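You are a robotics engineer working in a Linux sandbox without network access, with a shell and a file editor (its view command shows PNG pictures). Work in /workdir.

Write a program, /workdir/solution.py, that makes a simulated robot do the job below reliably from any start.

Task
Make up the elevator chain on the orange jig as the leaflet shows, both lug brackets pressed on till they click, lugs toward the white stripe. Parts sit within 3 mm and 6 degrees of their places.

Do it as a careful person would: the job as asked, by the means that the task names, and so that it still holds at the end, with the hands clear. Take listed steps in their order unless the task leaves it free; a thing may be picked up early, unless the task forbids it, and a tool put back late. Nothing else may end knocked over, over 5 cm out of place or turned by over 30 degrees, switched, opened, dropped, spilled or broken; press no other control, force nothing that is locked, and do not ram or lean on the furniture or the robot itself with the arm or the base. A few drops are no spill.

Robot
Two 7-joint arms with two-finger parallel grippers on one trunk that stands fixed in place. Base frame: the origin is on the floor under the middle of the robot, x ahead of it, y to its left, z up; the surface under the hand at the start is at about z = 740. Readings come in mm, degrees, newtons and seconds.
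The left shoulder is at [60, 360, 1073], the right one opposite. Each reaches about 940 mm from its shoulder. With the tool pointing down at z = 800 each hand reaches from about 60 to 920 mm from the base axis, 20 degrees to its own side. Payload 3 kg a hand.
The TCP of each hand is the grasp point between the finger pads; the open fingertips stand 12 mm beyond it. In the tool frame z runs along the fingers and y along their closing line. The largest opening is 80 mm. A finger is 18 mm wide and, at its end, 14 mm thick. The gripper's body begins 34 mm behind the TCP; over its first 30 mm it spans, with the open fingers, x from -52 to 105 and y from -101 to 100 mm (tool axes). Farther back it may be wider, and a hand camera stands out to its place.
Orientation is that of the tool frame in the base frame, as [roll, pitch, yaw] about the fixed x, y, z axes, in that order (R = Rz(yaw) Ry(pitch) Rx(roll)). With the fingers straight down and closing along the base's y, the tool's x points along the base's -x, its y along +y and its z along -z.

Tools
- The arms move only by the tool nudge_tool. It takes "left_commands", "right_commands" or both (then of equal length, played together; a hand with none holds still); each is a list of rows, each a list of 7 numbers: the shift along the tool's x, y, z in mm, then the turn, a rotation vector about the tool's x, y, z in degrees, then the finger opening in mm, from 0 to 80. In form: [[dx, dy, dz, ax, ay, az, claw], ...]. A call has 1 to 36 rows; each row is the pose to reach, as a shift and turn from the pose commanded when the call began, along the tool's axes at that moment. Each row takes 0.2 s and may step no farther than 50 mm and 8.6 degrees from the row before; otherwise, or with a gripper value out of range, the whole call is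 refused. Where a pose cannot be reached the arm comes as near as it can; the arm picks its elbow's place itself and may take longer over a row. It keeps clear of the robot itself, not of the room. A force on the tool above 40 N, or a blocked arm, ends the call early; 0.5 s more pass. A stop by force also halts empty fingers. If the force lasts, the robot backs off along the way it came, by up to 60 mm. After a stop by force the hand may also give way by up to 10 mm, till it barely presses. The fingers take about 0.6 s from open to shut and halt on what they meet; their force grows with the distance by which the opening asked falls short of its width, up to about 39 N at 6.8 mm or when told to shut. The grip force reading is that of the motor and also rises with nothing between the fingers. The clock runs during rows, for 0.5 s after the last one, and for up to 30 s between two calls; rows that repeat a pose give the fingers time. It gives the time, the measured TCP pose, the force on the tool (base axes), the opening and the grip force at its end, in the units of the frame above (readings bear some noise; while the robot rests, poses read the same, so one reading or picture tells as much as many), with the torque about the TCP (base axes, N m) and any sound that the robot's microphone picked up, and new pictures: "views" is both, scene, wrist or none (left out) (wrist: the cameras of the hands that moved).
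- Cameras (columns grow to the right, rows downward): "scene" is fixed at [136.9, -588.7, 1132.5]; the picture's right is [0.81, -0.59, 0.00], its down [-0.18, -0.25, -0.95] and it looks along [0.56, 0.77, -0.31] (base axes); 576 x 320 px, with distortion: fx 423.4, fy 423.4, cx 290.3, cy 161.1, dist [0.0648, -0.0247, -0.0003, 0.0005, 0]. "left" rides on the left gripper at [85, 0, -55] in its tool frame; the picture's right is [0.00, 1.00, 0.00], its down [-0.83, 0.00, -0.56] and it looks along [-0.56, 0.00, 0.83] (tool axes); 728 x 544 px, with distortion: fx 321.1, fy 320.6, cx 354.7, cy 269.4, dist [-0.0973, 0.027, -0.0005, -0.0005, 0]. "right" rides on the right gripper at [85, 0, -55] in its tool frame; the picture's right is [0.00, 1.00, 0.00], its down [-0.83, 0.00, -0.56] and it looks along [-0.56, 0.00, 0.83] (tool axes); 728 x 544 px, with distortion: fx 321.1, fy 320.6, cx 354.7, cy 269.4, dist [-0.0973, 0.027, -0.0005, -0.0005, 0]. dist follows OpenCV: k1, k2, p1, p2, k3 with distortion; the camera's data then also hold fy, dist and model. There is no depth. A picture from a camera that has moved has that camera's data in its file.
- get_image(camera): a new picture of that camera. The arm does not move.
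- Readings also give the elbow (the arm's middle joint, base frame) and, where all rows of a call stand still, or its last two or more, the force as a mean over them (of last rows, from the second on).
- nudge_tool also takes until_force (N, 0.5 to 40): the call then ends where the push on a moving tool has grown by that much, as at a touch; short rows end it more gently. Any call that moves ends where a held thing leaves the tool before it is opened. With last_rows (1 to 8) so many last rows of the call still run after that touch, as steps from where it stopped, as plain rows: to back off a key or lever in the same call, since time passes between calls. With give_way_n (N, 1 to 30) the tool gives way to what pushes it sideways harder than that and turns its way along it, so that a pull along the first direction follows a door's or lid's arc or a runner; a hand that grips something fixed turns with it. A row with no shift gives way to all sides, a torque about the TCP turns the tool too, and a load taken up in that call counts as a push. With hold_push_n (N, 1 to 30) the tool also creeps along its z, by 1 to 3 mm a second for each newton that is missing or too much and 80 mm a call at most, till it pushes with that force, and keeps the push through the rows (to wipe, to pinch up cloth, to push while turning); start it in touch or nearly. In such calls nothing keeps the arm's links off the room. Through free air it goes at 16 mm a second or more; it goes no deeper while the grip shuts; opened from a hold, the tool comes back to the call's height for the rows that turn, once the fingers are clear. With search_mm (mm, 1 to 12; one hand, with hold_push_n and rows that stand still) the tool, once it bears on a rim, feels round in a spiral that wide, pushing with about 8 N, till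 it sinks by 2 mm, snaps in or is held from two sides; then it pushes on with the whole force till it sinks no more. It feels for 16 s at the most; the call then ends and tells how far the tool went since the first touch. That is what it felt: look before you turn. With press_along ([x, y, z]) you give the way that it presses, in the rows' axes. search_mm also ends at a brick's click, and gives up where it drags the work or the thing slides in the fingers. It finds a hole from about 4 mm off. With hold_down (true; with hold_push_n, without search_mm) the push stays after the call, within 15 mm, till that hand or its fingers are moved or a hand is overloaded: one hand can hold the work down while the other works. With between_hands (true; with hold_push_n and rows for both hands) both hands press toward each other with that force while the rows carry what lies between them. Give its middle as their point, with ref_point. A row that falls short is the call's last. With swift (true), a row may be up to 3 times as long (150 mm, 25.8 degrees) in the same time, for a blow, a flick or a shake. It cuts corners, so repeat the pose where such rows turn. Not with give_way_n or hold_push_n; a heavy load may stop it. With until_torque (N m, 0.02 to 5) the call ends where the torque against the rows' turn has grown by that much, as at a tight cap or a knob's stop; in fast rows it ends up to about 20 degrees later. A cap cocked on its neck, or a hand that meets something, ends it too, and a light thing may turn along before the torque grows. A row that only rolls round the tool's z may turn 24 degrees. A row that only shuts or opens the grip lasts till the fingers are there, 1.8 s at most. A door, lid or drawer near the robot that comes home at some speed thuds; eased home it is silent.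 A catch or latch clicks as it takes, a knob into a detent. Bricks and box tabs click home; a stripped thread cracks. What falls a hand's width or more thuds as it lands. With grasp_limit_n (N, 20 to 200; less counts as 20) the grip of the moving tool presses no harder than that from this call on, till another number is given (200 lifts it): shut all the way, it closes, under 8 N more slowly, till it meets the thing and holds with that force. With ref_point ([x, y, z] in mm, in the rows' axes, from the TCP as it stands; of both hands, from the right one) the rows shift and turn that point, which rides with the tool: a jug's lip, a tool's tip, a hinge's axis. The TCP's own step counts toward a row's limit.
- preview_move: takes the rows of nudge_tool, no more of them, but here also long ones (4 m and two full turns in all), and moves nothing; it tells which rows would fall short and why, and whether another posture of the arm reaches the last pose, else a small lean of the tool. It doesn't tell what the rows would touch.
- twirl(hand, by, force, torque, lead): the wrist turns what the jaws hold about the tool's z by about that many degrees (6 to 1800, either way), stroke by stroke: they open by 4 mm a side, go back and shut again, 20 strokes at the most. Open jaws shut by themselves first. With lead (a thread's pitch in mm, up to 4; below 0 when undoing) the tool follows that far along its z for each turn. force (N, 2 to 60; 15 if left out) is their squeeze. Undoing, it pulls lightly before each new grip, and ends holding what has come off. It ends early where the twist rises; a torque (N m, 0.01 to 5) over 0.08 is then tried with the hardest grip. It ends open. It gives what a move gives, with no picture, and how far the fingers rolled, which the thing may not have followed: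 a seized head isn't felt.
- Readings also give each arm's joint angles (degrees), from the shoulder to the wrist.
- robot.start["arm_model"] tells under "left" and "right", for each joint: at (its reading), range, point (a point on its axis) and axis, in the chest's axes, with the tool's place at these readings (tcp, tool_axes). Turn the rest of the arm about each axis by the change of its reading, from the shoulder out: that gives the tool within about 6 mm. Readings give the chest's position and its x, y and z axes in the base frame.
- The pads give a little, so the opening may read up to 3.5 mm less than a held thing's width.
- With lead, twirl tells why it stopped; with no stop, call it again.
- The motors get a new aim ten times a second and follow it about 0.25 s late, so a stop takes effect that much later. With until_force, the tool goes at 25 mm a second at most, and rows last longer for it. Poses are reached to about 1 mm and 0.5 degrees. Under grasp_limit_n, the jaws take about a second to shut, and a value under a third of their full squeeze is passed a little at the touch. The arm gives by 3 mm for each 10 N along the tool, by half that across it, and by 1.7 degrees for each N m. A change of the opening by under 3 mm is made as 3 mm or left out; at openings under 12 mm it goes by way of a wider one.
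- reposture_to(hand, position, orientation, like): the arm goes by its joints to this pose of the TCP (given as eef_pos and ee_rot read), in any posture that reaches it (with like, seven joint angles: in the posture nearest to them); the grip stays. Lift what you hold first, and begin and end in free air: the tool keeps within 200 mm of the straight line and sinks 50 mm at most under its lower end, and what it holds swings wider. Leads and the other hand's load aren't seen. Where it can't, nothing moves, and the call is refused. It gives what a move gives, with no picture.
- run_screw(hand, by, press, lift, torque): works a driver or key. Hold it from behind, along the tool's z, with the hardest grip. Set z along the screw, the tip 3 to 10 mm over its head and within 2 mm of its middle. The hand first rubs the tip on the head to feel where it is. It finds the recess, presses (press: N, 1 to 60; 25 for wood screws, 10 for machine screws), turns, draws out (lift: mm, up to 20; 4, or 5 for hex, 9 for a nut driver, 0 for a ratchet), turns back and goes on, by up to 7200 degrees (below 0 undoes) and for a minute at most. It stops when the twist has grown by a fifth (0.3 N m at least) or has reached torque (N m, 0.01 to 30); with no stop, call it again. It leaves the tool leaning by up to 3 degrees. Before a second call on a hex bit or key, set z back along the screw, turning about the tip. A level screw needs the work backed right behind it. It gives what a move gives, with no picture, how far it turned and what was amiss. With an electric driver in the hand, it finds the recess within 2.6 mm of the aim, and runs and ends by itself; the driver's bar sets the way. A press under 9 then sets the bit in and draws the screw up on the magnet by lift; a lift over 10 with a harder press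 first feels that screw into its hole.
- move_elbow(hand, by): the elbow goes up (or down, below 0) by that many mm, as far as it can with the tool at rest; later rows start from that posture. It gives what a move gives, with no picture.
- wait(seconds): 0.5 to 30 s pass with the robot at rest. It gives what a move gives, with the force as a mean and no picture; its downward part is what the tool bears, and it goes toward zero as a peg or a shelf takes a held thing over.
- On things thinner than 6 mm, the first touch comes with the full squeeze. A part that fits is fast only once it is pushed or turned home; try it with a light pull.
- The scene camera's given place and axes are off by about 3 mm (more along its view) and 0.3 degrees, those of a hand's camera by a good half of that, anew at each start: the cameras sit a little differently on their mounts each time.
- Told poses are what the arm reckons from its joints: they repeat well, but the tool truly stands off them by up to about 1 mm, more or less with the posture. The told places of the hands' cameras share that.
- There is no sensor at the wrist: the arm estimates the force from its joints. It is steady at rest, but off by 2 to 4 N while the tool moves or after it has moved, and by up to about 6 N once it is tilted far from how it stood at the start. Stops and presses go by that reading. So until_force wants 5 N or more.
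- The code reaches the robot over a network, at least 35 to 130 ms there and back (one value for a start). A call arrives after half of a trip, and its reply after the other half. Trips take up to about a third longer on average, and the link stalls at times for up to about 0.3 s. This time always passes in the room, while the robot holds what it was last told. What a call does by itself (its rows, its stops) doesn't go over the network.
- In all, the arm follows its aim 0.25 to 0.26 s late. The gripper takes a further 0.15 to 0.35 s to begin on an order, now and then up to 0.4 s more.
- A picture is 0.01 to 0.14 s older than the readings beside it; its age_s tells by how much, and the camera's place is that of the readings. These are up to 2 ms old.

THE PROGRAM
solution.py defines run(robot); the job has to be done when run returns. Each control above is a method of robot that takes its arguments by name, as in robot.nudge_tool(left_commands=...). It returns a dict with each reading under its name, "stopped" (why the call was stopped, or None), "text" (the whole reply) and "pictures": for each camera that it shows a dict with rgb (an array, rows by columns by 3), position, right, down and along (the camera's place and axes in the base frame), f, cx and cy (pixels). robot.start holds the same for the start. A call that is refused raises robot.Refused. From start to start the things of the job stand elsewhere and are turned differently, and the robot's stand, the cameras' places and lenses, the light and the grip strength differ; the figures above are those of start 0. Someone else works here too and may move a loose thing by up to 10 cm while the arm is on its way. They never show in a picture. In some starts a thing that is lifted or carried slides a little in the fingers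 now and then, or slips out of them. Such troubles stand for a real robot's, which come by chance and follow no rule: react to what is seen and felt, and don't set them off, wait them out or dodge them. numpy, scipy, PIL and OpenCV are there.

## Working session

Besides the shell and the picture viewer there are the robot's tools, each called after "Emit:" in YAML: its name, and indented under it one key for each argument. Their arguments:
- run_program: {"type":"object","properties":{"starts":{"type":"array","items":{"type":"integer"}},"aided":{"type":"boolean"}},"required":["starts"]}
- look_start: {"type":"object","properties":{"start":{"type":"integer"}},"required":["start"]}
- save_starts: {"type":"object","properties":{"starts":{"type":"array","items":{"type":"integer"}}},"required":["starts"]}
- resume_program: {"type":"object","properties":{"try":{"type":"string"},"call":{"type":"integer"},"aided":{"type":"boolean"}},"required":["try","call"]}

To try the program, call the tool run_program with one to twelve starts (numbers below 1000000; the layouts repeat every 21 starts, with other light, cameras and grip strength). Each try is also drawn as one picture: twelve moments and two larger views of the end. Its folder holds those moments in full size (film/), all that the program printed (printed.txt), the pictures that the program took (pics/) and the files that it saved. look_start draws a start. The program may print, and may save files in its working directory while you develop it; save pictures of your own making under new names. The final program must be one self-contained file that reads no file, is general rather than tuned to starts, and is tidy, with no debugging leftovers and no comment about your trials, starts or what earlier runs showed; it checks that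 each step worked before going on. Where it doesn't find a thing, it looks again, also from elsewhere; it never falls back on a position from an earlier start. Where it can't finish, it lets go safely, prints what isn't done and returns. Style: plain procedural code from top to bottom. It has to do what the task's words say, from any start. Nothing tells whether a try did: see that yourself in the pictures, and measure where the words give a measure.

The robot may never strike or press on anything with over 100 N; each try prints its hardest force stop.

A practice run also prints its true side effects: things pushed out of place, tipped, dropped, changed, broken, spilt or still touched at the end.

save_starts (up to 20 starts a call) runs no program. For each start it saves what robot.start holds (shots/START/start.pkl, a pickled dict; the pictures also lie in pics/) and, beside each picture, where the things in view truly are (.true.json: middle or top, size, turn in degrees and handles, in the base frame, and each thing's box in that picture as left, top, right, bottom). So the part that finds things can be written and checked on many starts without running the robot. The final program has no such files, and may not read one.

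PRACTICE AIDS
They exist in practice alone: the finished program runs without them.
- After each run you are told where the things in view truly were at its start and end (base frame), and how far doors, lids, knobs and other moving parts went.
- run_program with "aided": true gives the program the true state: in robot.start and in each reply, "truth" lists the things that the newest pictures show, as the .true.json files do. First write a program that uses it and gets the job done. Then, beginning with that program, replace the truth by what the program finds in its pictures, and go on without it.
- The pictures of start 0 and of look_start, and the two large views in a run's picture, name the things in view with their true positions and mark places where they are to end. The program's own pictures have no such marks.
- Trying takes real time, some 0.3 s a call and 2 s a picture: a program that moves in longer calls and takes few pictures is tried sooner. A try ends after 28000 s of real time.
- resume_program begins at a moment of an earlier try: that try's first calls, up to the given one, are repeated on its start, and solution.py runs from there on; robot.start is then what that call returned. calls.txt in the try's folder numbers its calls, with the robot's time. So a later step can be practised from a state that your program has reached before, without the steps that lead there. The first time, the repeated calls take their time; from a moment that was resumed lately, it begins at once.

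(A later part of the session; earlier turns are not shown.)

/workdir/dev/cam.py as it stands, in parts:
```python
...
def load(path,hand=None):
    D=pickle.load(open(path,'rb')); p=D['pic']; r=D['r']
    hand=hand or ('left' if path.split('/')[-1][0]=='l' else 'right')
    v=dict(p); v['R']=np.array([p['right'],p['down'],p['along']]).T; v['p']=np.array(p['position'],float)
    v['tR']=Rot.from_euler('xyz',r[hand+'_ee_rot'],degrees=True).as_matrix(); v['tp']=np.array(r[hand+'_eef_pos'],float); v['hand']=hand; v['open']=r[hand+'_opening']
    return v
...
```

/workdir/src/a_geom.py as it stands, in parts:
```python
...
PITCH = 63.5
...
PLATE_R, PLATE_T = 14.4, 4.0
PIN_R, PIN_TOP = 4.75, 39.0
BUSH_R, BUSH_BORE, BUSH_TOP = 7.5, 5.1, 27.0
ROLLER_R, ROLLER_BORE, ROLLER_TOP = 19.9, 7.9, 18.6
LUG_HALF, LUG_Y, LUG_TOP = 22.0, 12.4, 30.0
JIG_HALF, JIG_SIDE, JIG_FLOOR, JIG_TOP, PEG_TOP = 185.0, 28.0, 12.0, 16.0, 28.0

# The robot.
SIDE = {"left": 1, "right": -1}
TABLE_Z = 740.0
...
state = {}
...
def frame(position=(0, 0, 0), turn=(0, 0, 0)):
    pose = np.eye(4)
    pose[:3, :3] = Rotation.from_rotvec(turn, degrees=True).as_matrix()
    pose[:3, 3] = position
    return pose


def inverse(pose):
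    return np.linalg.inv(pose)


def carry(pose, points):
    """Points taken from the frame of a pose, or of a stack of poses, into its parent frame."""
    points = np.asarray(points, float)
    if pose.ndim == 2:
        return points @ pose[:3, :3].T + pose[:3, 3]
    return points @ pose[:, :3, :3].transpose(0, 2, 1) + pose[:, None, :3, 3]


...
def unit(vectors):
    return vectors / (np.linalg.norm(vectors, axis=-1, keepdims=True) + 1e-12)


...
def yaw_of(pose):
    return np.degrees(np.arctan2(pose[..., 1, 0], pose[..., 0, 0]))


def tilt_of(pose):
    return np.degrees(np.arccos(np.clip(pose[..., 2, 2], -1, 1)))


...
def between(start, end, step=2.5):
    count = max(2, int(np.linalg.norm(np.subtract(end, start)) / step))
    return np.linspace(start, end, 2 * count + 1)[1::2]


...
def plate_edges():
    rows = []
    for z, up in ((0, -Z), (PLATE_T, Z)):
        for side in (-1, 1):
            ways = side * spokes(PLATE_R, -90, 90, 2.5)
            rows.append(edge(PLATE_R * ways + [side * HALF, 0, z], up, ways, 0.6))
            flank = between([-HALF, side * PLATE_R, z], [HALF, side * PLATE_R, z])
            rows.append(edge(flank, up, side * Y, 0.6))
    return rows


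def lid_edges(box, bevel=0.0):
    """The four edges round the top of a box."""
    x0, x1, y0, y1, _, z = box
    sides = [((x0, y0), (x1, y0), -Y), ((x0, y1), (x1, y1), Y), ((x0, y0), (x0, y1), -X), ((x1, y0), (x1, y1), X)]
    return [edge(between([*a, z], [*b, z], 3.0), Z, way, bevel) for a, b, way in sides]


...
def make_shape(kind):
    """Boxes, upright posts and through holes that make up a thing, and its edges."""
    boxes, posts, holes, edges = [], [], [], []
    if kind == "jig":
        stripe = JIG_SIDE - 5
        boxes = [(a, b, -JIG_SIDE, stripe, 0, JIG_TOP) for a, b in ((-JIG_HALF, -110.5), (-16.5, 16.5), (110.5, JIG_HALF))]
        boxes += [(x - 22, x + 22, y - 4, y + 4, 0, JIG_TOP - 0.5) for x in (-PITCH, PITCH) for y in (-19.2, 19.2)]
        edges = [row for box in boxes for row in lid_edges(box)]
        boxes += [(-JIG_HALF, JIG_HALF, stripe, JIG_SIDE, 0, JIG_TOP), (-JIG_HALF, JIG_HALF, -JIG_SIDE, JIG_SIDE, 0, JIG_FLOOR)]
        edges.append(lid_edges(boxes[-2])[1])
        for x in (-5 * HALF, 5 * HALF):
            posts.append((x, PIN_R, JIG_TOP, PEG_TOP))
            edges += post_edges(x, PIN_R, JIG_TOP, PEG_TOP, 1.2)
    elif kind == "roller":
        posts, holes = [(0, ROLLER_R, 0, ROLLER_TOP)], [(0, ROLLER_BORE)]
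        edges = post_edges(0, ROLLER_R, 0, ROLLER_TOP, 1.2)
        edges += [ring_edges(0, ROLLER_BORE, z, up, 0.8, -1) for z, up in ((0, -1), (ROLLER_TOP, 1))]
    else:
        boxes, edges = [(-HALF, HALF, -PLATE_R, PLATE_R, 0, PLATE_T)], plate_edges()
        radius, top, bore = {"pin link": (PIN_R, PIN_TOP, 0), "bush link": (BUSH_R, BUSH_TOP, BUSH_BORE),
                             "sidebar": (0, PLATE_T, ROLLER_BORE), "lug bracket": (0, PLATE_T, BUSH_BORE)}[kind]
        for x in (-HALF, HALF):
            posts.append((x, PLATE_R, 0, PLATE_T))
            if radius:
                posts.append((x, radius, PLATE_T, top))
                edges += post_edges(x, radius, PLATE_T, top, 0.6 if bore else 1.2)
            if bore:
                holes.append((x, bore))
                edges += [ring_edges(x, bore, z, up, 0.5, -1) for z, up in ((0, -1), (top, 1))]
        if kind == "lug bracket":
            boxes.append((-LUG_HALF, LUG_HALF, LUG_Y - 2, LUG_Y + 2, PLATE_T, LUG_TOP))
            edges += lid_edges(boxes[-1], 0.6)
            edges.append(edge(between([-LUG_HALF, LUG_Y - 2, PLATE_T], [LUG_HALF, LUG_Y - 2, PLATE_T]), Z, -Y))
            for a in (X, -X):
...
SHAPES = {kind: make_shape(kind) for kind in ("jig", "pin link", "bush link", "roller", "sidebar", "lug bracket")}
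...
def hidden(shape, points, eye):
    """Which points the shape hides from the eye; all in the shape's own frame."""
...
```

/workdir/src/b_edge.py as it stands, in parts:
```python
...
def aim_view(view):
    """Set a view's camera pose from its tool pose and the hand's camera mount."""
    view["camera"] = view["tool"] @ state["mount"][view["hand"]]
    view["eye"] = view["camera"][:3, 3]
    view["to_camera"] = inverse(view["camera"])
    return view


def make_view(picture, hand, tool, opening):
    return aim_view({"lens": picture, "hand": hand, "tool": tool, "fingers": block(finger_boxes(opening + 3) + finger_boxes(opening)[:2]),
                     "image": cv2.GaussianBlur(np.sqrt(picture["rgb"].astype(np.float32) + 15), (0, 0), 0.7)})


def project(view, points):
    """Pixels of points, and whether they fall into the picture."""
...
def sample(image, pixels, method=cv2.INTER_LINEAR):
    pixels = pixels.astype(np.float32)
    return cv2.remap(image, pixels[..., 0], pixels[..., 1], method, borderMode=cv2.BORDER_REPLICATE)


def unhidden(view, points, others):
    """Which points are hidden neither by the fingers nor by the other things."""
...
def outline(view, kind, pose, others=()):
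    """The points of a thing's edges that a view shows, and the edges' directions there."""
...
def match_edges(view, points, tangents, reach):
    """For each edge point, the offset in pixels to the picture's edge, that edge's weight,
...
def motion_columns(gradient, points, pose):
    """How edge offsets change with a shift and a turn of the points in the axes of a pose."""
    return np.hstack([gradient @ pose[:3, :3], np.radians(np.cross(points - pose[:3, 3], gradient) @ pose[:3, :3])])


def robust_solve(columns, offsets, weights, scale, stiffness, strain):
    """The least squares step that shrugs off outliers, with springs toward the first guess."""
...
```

```bash
cd /workdir; cat > src/c0_calib.py <<'E'
# ---------------------------------------------------------------- the jig and the camera mounts

def spot_jig(views):
    """The jig's rough pose from the orange in the pictures, its y toward the white stripe."""
    grid = np.stack(np.meshgrid(np.arange(400, 1000, 2.0), np.arange(-600, 600, 2.0), [TABLE_Z + 30], indexing="ij"), -1)[:, :, 0]
    votes, pallor, seen = (np.zeros(grid.shape[:2]) for _ in range(3))
    for view in views:
        pixels, inside = project(view, grid)
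        inside &= unhidden(view, grid.reshape(-1, 3), ()).reshape(inside.shape)
        red, green, blue = np.moveaxis(np.log(sample(view["lens"]["rgb"], pixels) + 4.0), -1, 0)
        votes += inside * ((red - green > 0.42) & (red - blue > 0.65))
        pallor += inside * blue
        seen += inside
    labels, count = ndimage.label(ndimage.binary_opening(votes > 0.6 * seen, iterations=2))
    if not count:
        return None
    points = grid[labels == np.bincount(labels[labels > 0]).argmax()][:, :2]
    centre, size, yaw = cv2.minAreaRect(points.astype(np.float32))
    if abs(max(size) - 2 * JIG_HALF) > 30:
        return None
    poses = [frame([*centre, TABLE_Z + 30 - JIG_TOP], (yaw + 90 * (size[0] < size[1]) + flip) * Z) for flip in (0, 180)]
    stripe = between([-150, JIG_SIDE, 0], [150, JIG_SIDE, 0])
    cells = [np.round((carry(pose, stripe)[:, :2] - grid[0, 0, :2]) / 2).astype(int).T for pose in poses]
    best = poses[np.argmax([np.mean((pallor / np.maximum(seen, 1))[tuple(cell)]) for cell in cells])]
    return best @ frame(2.5 * Y)


def calibrate(views, jig, reaches):
    """Fit the jig's pose and both camera mounts to pictures of the jig. Gives the pose and the fit's quality."""
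    hands = list(SIDE)
    stiffness = 1 / np.square(np.r_[10, 10, 3, 0.1, 0.1, 2, [3, 3, 3, 0.3, 0.3, 0.3] * 2, [0.2, 0.2, 0.2, 0.03, 0.03, 0.03] * len(views)])
    total = np.zeros(len(stiffness))
    for reach in reaches:
        found = []
        for number, view in enumerate(views):
            points, tangents = outline(aim_view(view), "jig", jig)
            if len(points) > 30:
                offsets, weights, gradient = match_edges(view, points, tangents, reach)
                columns = np.zeros((len(points), len(total)))
                columns[:, :6] = motion_columns(gradient, points, jig)
                for first in (6 + 6 * hands.index(view["hand"]), 18 + 6 * number):
                    columns[:, first:first + 6] = -motion_columns(gradient, points, view["camera"])
                found.append((columns, offsets, weights))
        columns, offsets, weights = (np.concatenate(part) for part in zip(*found))
        step = robust_solve(columns, offsets, weights, 0.35 * reach, stiffness, total)
        total[:18] += step[:18]
        jig = jig @ frame(step[:3], step[3:6])
        for hand, change in zip(hands, step[6:18].reshape(2, 6)):
            state["mount"][hand] = state["mount"][hand] @ frame(change[:3], change[3:])
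    for view in views:
        aim_view(view)
    return jig, np.mean(weights * np.exp(-(offsets - columns @ step) ** 2 / 1.2))


E
cat > dev/off.py <<'E'
import glob,pickle,sys,os,time
os.chdir('/workdir')
for f in sorted(glob.glob('src/[a-z]*.py')): exec(compile(open(f).read(),f,'exec'))
np.set_printoptions(suppress=True, precision=2, linewidth=220)
KIND={'chain roller':'roller','inner sidebar':'sidebar'}
def loadv(f,own=False):
    d=pickle.load(open(f,'rb')); lens=dict(d['lens']); lens['rgb']=cv2.imdecode(np.frombuffer(d['png'],np.uint8),1)
    state.setdefault('mount',{})
    if own or d['hand'] not in state['mount']: state['mount'][d['hand']]=d['mount']
    v=make_view(lens,d['hand'],d['tool'],d['opening']); v['truth']=d['truth']; return v
def loadrun(r):
    state['mount']={}
    return [loadv(f) for f in sorted(glob.glob(f'{r}/v*.pkl'))]
def overlay(v,things,scale=2,flip=True):
    im=cv2.resize(v['lens']['rgb'][...,::-1],None,fx=scale,fy=scale,interpolation=cv2.INTER_CUBIC)
    for t in things:
        P,_=outline(v,t['kind'],t['pose'])
        for u in project(v,P)[0]: cv2.circle(im,tuple(np.round((u+.5)*scale-.5).astype(int)),0 if scale<3 else 1,(0,255,0),-1)
    return im[::-1,::-1].copy() if flip else im
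def show(T): return f"{T[:3,3]} yaw {yaw_of(T):.1f} tilt {tilt_of(T):.1f}"
E
cat > dev/t_cal.py <<'E'
exec(open('/workdir/dev/off.py').read())
for r in sorted(glob.glob('runs/007_*')):
    V=loadrun(r); far=[v for v in V if v['tool'][2,3]>900]
    t=time.time(); j=spot_jig(far); print(r,show(j),end=' | ')
    j,q=calibrate(far,j,(8,6,4,3)); j,q=calibrate(V,j,(10,8,6,4,3,2,2))
    print(show(j),f'{q:.2f}',state['mount']['left'][:3,3],state['mount']['right'][:3,3],f'{time.time()-t:.1f}s')
    pickle.dump((j,state['mount']),open(r+'/cal.pk','wb'))
E
python3 dev/t_cal.py
```

```text
runs/007_start0 [768.94  89.02 754.  ] yaw -89.7 tilt 0.0 | [770.36  89.74 754.38] yaw -90.0 tilt 0.4 0.78 [ 84.44   0.12 -53.53] [ 81.49   0.14 -52.31] 3.1s
runs/007_start1 [771.5 -62.  754. ] yaw -90.0 tilt 0.0 | [770.33 -60.38 754.31] yaw -90.0 tilt 0.5 0.79 [ 86.13  -1.72 -54.54] [ 81.21   0.65 -53.63] 2.9s
runs/007_start10 [772.5  -8.  754. ] yaw -90.0 tilt 0.0 | [770.42 -10.36 754.74] yaw -90.0 tilt 0.5 0.78 [ 82.51  -1.84 -54.05] [ 83.66   1.12 -51.23] 2.6s
runs/007_start11 [767.5 143.  754. ] yaw -90.0 tilt 0.0 | [768.48 139.22 752.54] yaw -90.0 tilt 0.2 0.69 [ 85.53  -1.65 -55.23] [ 82.61   2.84 -51.97] 2.8s
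runs/007_start12 [768.5  40.  754. ] yaw -90.0 tilt 0.0 | [768.34  40.   753.87] yaw -90.0 tilt 0.3 0.67 [ 83.18  -1.36 -52.74] [ 85.02   2.2  -53.  ] 3.1sTraceback (most recent call last):
  File "/workdir/dev/t_cal.py", line 4, in <module>
    t=time.time(); j=spot_jig(far); print(r,show(j),end=' | ')
                                            ~~~~^^^
  File "<string>", line 20, in show
TypeError: 'NoneType' object is not subscriptable
```

```bash
cd /workdir; cat > /tmp/c.py <<'E'
exec(open('/workdir/dev/off.py').read())
ims=[]
for s,n in [(15,1),(8,2),(4,0),(10,10),(11,5),(12,6)]:
    ims.append(loadv(f'runs/007_start{s}/v{n:03d}.pkl')['lens']['rgb'][::-1,::-1,::-1])
cv2.imwrite('/tmp/m.png',np.vstack([np.hstack(ims[i:i+2]) for i in (0,2,4)]))
E
python3 /tmp/c.py
```

```text
(no output)
```

View /tmp/m.png

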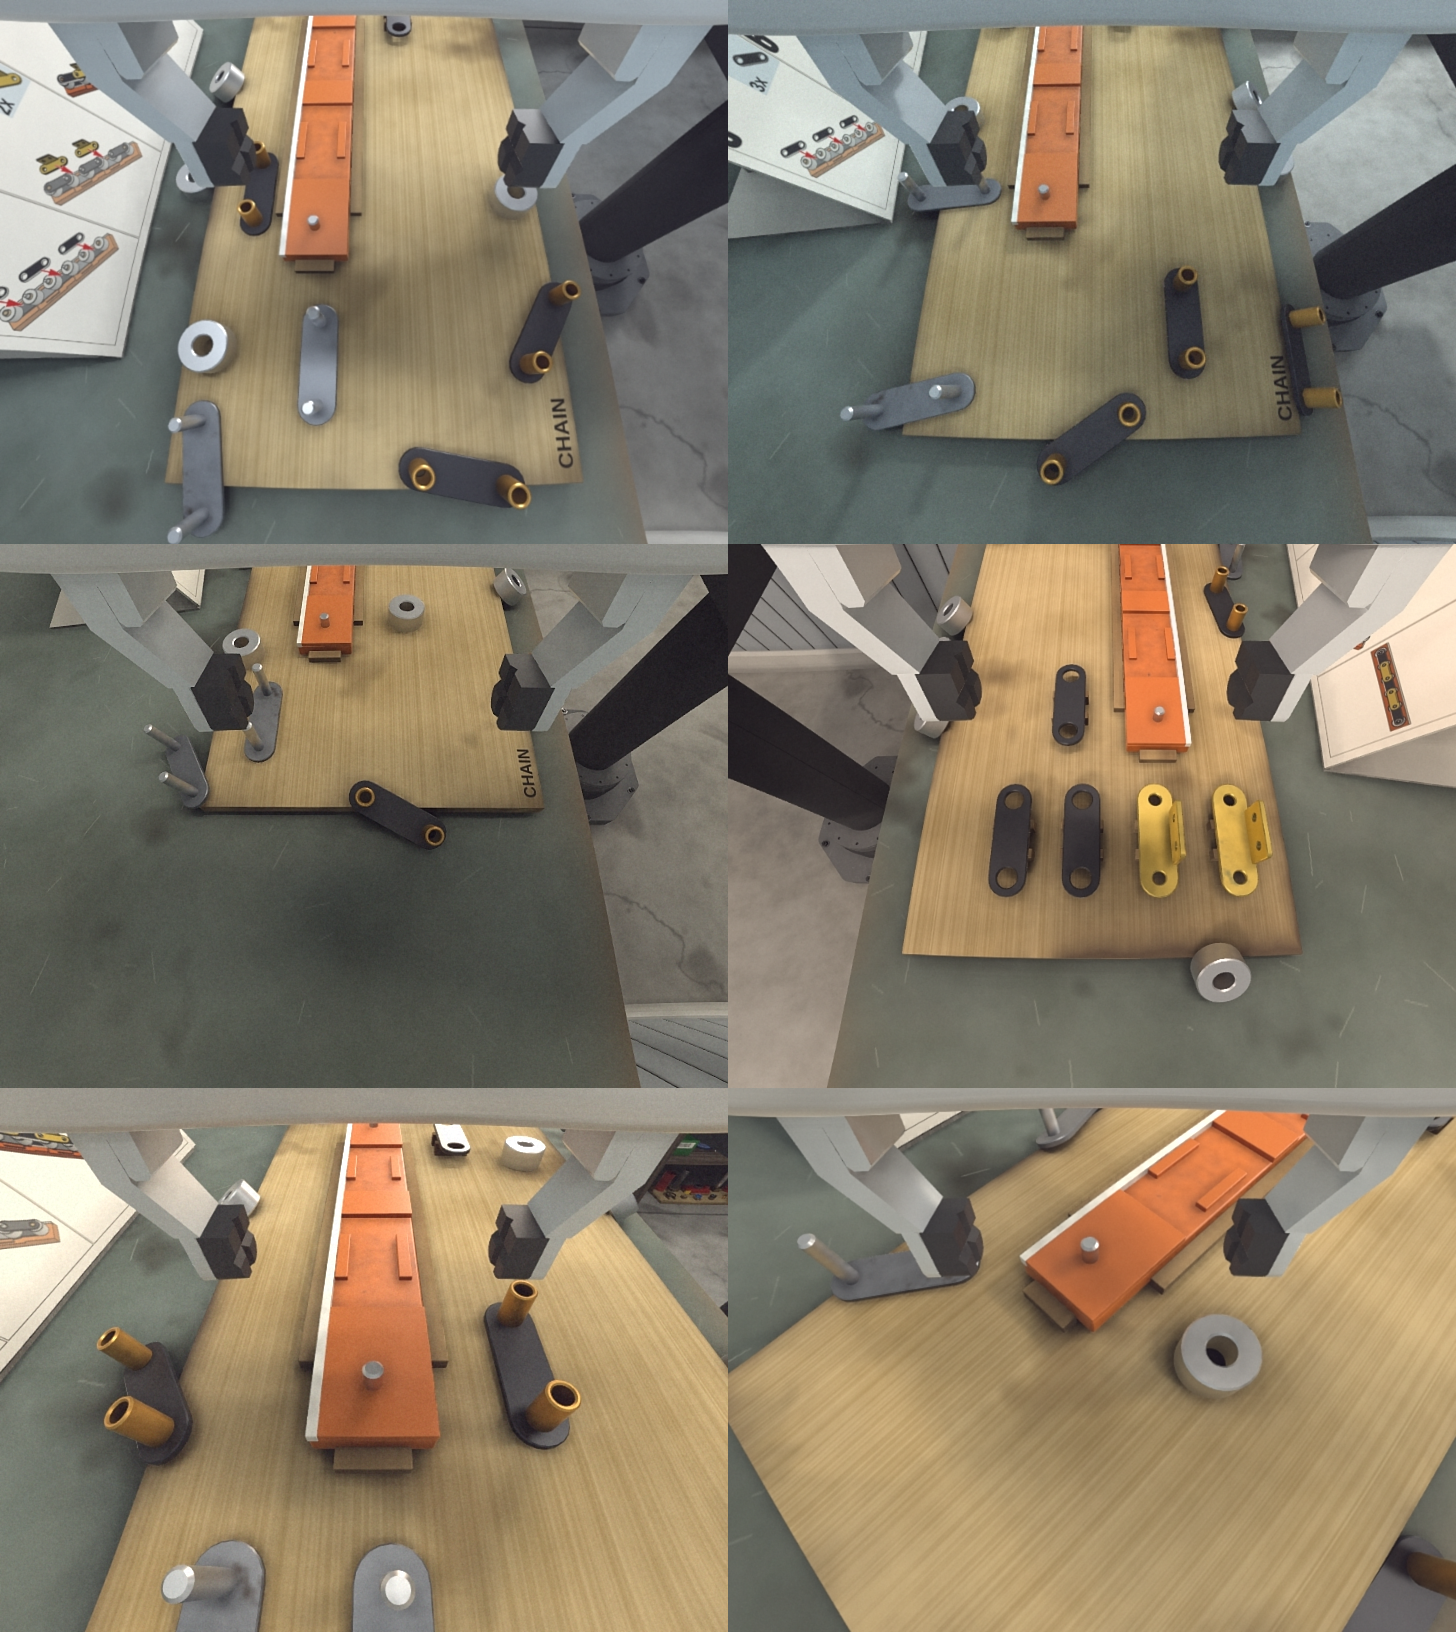

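```bash
cd /workdir; python3 - <<'E'
import re
s=open('src/a_geom.py').read()
s=s.replace('''JIG_HALF, JIG_SIDE, JIG_FLOOR, JIG_TOP, PEG_TOP = 185.0, 28.0, 12.0, 16.0, 28.0
''','''JIG_HALF, JIG_SIDE, JIG_FLOOR, JIG_TOP, PEG_TOP = 185.0, 28.0, 12.0, 16.0, 28.0
POCKET_HALF, RAIL_HALF, RAIL_Y, RAIL_TOP, STRIPE_Y, STRIPE_TOP = 47.0, 22.0, 19.2, 15.5, 23.2, 16.4
BAR_BORE, LUG_BORE, PLATE_B, PIN_B, ROLLER_B, ROLLER_BB, BUSH_B = 7.9, 5.1, 0.6, 1.2, 1.2, 0.8, 0.6
''')
s=s.replace('''        stripe = JIG_SIDE - 5
        boxes = [(a, b, -JIG_SIDE, stripe, 0, JIG_TOP) for a, b in ((-JIG_HALF, -110.5), (-16.5, 16.5), (110.5, JIG_HALF))]
        boxes += [(x - 22, x + 22, y - 4, y + 4, 0, JIG_TOP - 0.5) for x in (-PITCH, PITCH) for y in (-19.2, 19.2)]
''','''        inner, outer = PITCH - POCKET_HALF, PITCH + POCKET_HALF
        boxes = [(a, b, -JIG_SIDE, STRIPE_Y, 0, JIG_TOP) for a, b in ((-JIG_HALF, -outer), (-inner, inner), (outer, JIG_HALF))]
        boxes += [(x - RAIL_HALF, x + RAIL_HALF, y - 4, y + 4, 0, RAIL_TOP) for x in (-PITCH, PITCH) for y in (-RAIL_Y, RAIL_Y)]
''')
s=s.replace("(-JIG_HALF, JIG_HALF, stripe, JIG_SIDE, 0, JIG_TOP)","(-JIG_HALF, JIG_HALF, STRIPE_Y, JIG_SIDE, 0, STRIPE_TOP)")
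s=s.replace("edges.append(lid_edges(boxes[-2])[1])","edges += lid_edges(boxes[-2])[:2]")
s=s.replace("edges = [row for box in boxes for row in lid_edges(box)]","edges = [row for box in boxes for row in lid_edges(box) if row[0, 1] < STRIPE_Y - 1]")
s=s.replace("up, ways, 0.6))","up, ways, PLATE_B))").replace("side * Y, 0.6))","side * Y, PLATE_B))").replace("PEG_TOP, 1.2)","PEG_TOP, PIN_B)").replace("ROLLER_TOP, 1.2)","ROLLER_TOP, ROLLER_B)").replace("up, 0.8, -1)","up, ROLLER_BB, -1)").replace("0.6 if bore else 1.2","BUSH_B if bore else PIN_B")
s=s.replace('"sidebar": (0, PLATE_T, ROLLER_BORE), "lug bracket": (0, PLATE_T, BUSH_BORE)','"sidebar": (0, PLATE_T, BAR_BORE), "lug bracket": (0, PLATE_T, LUG_BORE)')
open('src/a_geom.py','w').write(s)
E
cat > dev/dims.py <<'E'
exec(open('/workdir/dev/off.py').read())
G=globals()
free='PLATE_R PIN_R BUSH_R BUSH_BORE ROLLER_R ROLLER_BORE ROLLER_TOP LUG_HALF LUG_Y LUG_TOP PIN_TOP BUSH_TOP JIG_HALF JIG_SIDE JIG_TOP PEG_TOP POCKET_HALF RAIL_HALF RAIL_Y RAIL_TOP STRIPE_Y STRIPE_TOP BAR_BORE LUG_BORE PLATE_B PIN_B ROLLER_B ROLLER_BB BUSH_B'.split()
skin=lambda s,st:(np.zeros((1,3)),None)
_b=between; counts={}; key=[None,0]
def between(a,b,step=2.5):
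    key[1]+=1; n=counts.setdefault(tuple(key),len(_b(a,b,step))); return np.linspace(a,b,2*n+1)[1::2]
def edges(k):
    key[:]=[k,0]; return make_shape(k)
def surf(rows,eye):
    centre, first, second, bevel, crease = rows[:, :3], rows[:, 3:6], rows[:, 6:9], rows[:, 9:10], rows[:, 10]
    sight = eye - centre
    a, b = (first * sight).sum(1, keepdims=True), (second * sight).sum(1, keepdims=True)
    contour = a * b < 0
    outward = unit(np.where(contour, abs(b) * first + abs(a) * second, first + second))
    return centre+bevel*outward,outward,contour[:,0]|((a[:,0]>0)&(crease>0))
runs=[]
for r in sorted(glob.glob('runs/007_*')):
    if r.endswith('start3'): continue
    V=loadrun(r); T=pickle.load(open(r+'/truth.pkl','rb'))
    y0=min(t['centre'][1] for t in T if t['name']=='lug bracket')+270
    O=[dict(kind='jig',pose=frame([770,y0,754],-90*Z))]+[dict(kind=KIND.get(t['name'],t['name']),pose=frame([*t['centre'][:2],t['foot_top_z'][0]],t['yaw']*Z)) for t in T if t['tilt']==0 and 'board' not in t['name']]
    runs.append(dict(V=V,O=O,mount=dict(state['mount'])))
nd=len(free)
for it,reach in enumerate((8,8,6,4,3,2.5,2,2)):
    for k in SHAPES: SHAPES[k]=edges(k)
    dE={}
    for n in free:
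        G[n]+=.01; dE[n]={k:edges(k)['edges'] for k in SHAPES}; G[n]-=.01
    H=np.eye(nd)*.5; g=np.zeros(nd); keep=[]
    for R in runs:
        state['mount']=R['mount']; no=len(R['O']); nv=len(R['V']); N=nd+12+6*no+6*nv; F=[]
        for j,v in enumerate(R['V']):
            aim_view(v)
            if it==0 and v['tool'][2,3]<900: continue
            for i,o in enumerate(R['O']):
                T=o['pose']; k=o['kind']
                if np.linalg.norm(T[:3,3]-v['eye'])>(400 if k=='jig' else 320): continue
                eye=carry(inverse(T),v['eye']); rows=SHAPES[k]['edges']; P,out,ok=surf(rows,eye)
                ok&=~hidden(SHAPES[k],P+.75*out,eye)&project(v,carry(T,P))[1]&unhidden(v,carry(T,P+.75*out),())
                if ok.sum()<30: continue
                W=carry(T,P[ok]); off,w,gr=match_edges(v,W,np.cross(rows[ok,3:6],rows[ok,6:9])@T[:3,:3].T,reach)
                J=np.zeros((len(W),N))
                if it>2:
                  for a,n in enumerate(free):
                    if not np.array_equal(dE[n][k],rows): J[:,a]=(((surf(dE[n][k],eye)[0]-P)[ok]@T[:3,:3].T)*gr).sum(1)/.01
                h=nd+6*(v['hand']=='right'); J[:,h:h+6]=-motion_columns(gr,W,v['camera'])
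                a=nd+12+6*i; J[:,a:a+6]=motion_columns(gr,W,T); a=nd+12+6*no+6*j; J[:,a:a+6]=J[:,h:h+6]
                F.append((J,off,w))
        J,off,w=(np.concatenate(p) for p in zip(*F))
        st=1/np.square(np.r_[[1]*nd,[3,3,3,.3,.3,.3]*2,[.5,.5,.002,.002,.002,.5]*no,[.2,.2,.2,.03,.03,.03]*nv])
        x=robust_solve(J,off,w,.35*reach,st,np.zeros(N)); tr=.5*w/(1+((off-J@x)/(.35*reach))**2)
        st[:nd]=0; A=(J.T*tr)@J+np.diag(st); b=J.T@(tr*off); K=np.linalg.inv(A[nd:,nd:])
        H+=A[:nd,:nd]-A[:nd,nd:]@K@A[nd:,:nd]; g+=b[:nd]-A[:nd,nd:]@K@b[nd:]; keep.append((K,A[nd:,:nd],b[nd:],np.median(abs(off-J@x)[w>.5])))
    dx=np.linalg.solve(H,g)
    for n,d in zip(free,dx): G[n]+=d
    for R,(K,B,b,m) in zip(runs,keep):
        x=K@(b-B@dx); R['x']=x
        for h,c in zip(SIDE,x[:12].reshape(2,6)): R['mount'][h]=R['mount'][h]@frame(c[:3],c[3:])
        for o,c in zip(R['O'],x[12:].reshape(-1,6)): o['pose']=o['pose']@frame(c[:3],c[3:])
    print(reach,np.array([k[3] for k in keep]),flush=True)
print({n:round(float(G[n]),2) for n in free})
for R in runs: print(show(R['O'][0]['pose']),*[(R['mount'][h][:3,3]-[85,0,-55],Rotation.from_matrix(R['mount'][h][:3,:3]).as_euler('xyz',degrees=True)) for h in SIDE],R['x'][-6*17:].reshape(-1,6).std(0))
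E
time python3 dev/dims.py
```

```text
8 [0.54 0.82 0.84 0.53 0.47 0.52 0.51 0.44 0.5  0.78 0.46]
8 [0.45 0.48 0.52 0.5  0.48 0.49 0.46 0.45 0.49 0.51 0.49]
6 [0.42 0.43 0.45 0.44 0.45 0.46 0.42 0.41 0.44 0.45 0.46]
4 [0.33 0.33 0.34 0.33 0.31 0.33 0.33 0.33 0.34 0.33 0.32]
3 [0.31 0.31 0.32 0.31 0.3  0.32 0.31 0.31 0.33 0.32 0.31]
2.5 [0.31 0.29 0.31 0.31 0.29 0.31 0.31 0.3  0.32 0.31 0.3 ]
2 [0.29 0.29 0.3  0.3  0.28 0.3  0.3  0.29 0.31 0.31 0.29]
2 [0.29 0.28 0.3  0.3  0.28 0.3  0.3  0.29 0.31 0.31 0.29]
{'PLATE_R': 14.57, 'PIN_R': 4.6, 'BUSH_R': 7.44, 'BUSH_BORE': 4.92, 'ROLLER_R': 19.55, 'ROLLER_BORE': 8.06, 'ROLLER_TOP': 17.81, 'LUG_HALF': 21.76, 'LUG_Y': 12.55, 'LUG_TOP': 29.51, 'PIN_TOP': 37.76, 'BUSH_TOP': 26.63, 'JIG_HALF': 185.04, 'JIG_SIDE': 28.21, 'JIG_TOP': 15.74, 'PEG_TOP': 26.65, 'POCKET_HALF': 46.99, 'RAIL_HALF': 21.79, 'RAIL_Y': 19.46, 'RAIL_TOP': 15.16, 'STRIPE_Y': 23.14, 'STRIPE_TOP': 16.29, 'BAR_BORE': 8.17, 'LUG_BORE': 5.09, 'PLATE_B': 1.35, 'PIN_B': -0.0, 'ROLLER_B': -0.28, 'ROLLER_BB': -0.37, 'BUSH_B': -0.15}
[770.23  89.75 754.  ] yaw -90.0 tilt 0.0 (array([-0.4 , -0.32,  1.69]), array([-34.38,   0.22,  90.07])) (array([-3.27,  0.46,  2.91]), array([-34.11,   0.02,  90.  ])) [0.09 0.11 0.06 0.01 0.01 0.01]
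[770.18 -60.35 754.  ] yaw -90.0 tilt 0.0 (array([ 1.29, -1.92,  0.38]), array([-34.2 ,   0.07,  89.81])) (array([-3.55,  1.01,  1.59]), array([-34.16,   0.01,  90.02])) [0.1  0.09 0.09 0.01 0.01 0.02]
[770.24 -10.42 754.  ] yaw -90.0 tilt 0.0 (array([-2.33, -2.03,  1.44]), array([-34.17,  -0.18,  89.77])) (array([-0.92,  1.19,  4.35]), array([-34.19,   0.01,  89.88])) [0.13 0.16 0.08 0.01 0.01 0.01]
[770.5  139.26 754.  ] yaw -89.9 tilt 0.0 (array([ 0.69, -0.27, -2.47]), array([-34.22,   0.02,  89.8 ])) (array([-1.74,  0.44, -0.45]), array([-34.36,   0.11,  89.94])) [0.15 0.14 0.09 0.01 0.02 0.02]
[770.3   39.94 754.  ] yaw -90.1 tilt 0.0 (array([-1.83,  0.93,  1.13]), array([-34.12,  -0.01,  90.04])) (array([0.72, 0.94, 0.21]), array([-34.12,  -0.04,  90.  ])) [0.1  0.1  0.11 0.01 0.01 0.01]
[770.22 140.02 754.  ] yaw -90.1 tilt 0.0 (array([-1.62,  1.81,  2.49]), array([-34.23,  -0.17,  90.03])) (array([-0.44, -0.66, -1.93]), array([-34.16,   0.11,  90.16])) [0.09 0.11 0.08 0.01 0.01 0.02]
[770.21 -59.93 754.  ] yaw -90.0 tilt 0.0 (array([-0.97,  0.39, -1.03]), array([-34.46,  -0.08,  90.04])) (array([-1.47,  0.58, -0.46]), array([-34.  ,   0.06,  89.92])) [0.13 0.21 0.08 0.01 0.01 0.02]
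[769.88  89.62 754.  ] yaw -90.0 tilt 0.0 (array([-0.15,  0.29, -0.07]), array([-34.06,  -0.17,  90.11])) (array([ 0.51,  0.27, -1.8 ]), array([-34.09,  -0.03,  89.93])) [0.08 0.13 0.08 0.01 0.01 0.02]
[770.27 139.18 754.  ] yaw -90.1 tilt 0.0 (array([-1.56,  0.8 ,  0.49]), array([-34.2 ,   0.03,  90.06])) (array([ 1.87,  0.49, -3.17]), array([-34.2 ,  -0.19,  89.97])) [0.19 0.14 0.13 0.01 0.02 0.02]
[769.83 -10.43 754.  ] yaw -90.0 tilt 0.0 (array([ 2.21,  0.73, -1.1 ]), array([-34.19,   0.1 ,  90.03])) (array([-1.45,  0.19, -1.8 ]), array([-34.25,   0.11,  89.96])) [0.1  0.14 0.08 0.01 0.01 0.02]
[770.08 -59.83 754.  ] yaw -90.0 tilt 0.0 (array([ 1.15,  0.15, -0.04]), array([-34.22,   0.07,  89.98])) (array([ 1.31,  0.14, -2.83]), array([-34.27,   0.01,  90.03])) [0.08 0.08 0.07 0.01 0.01 0.01]
real	1m9.224s
user	1m30.430s
sys	0m7.979s
```

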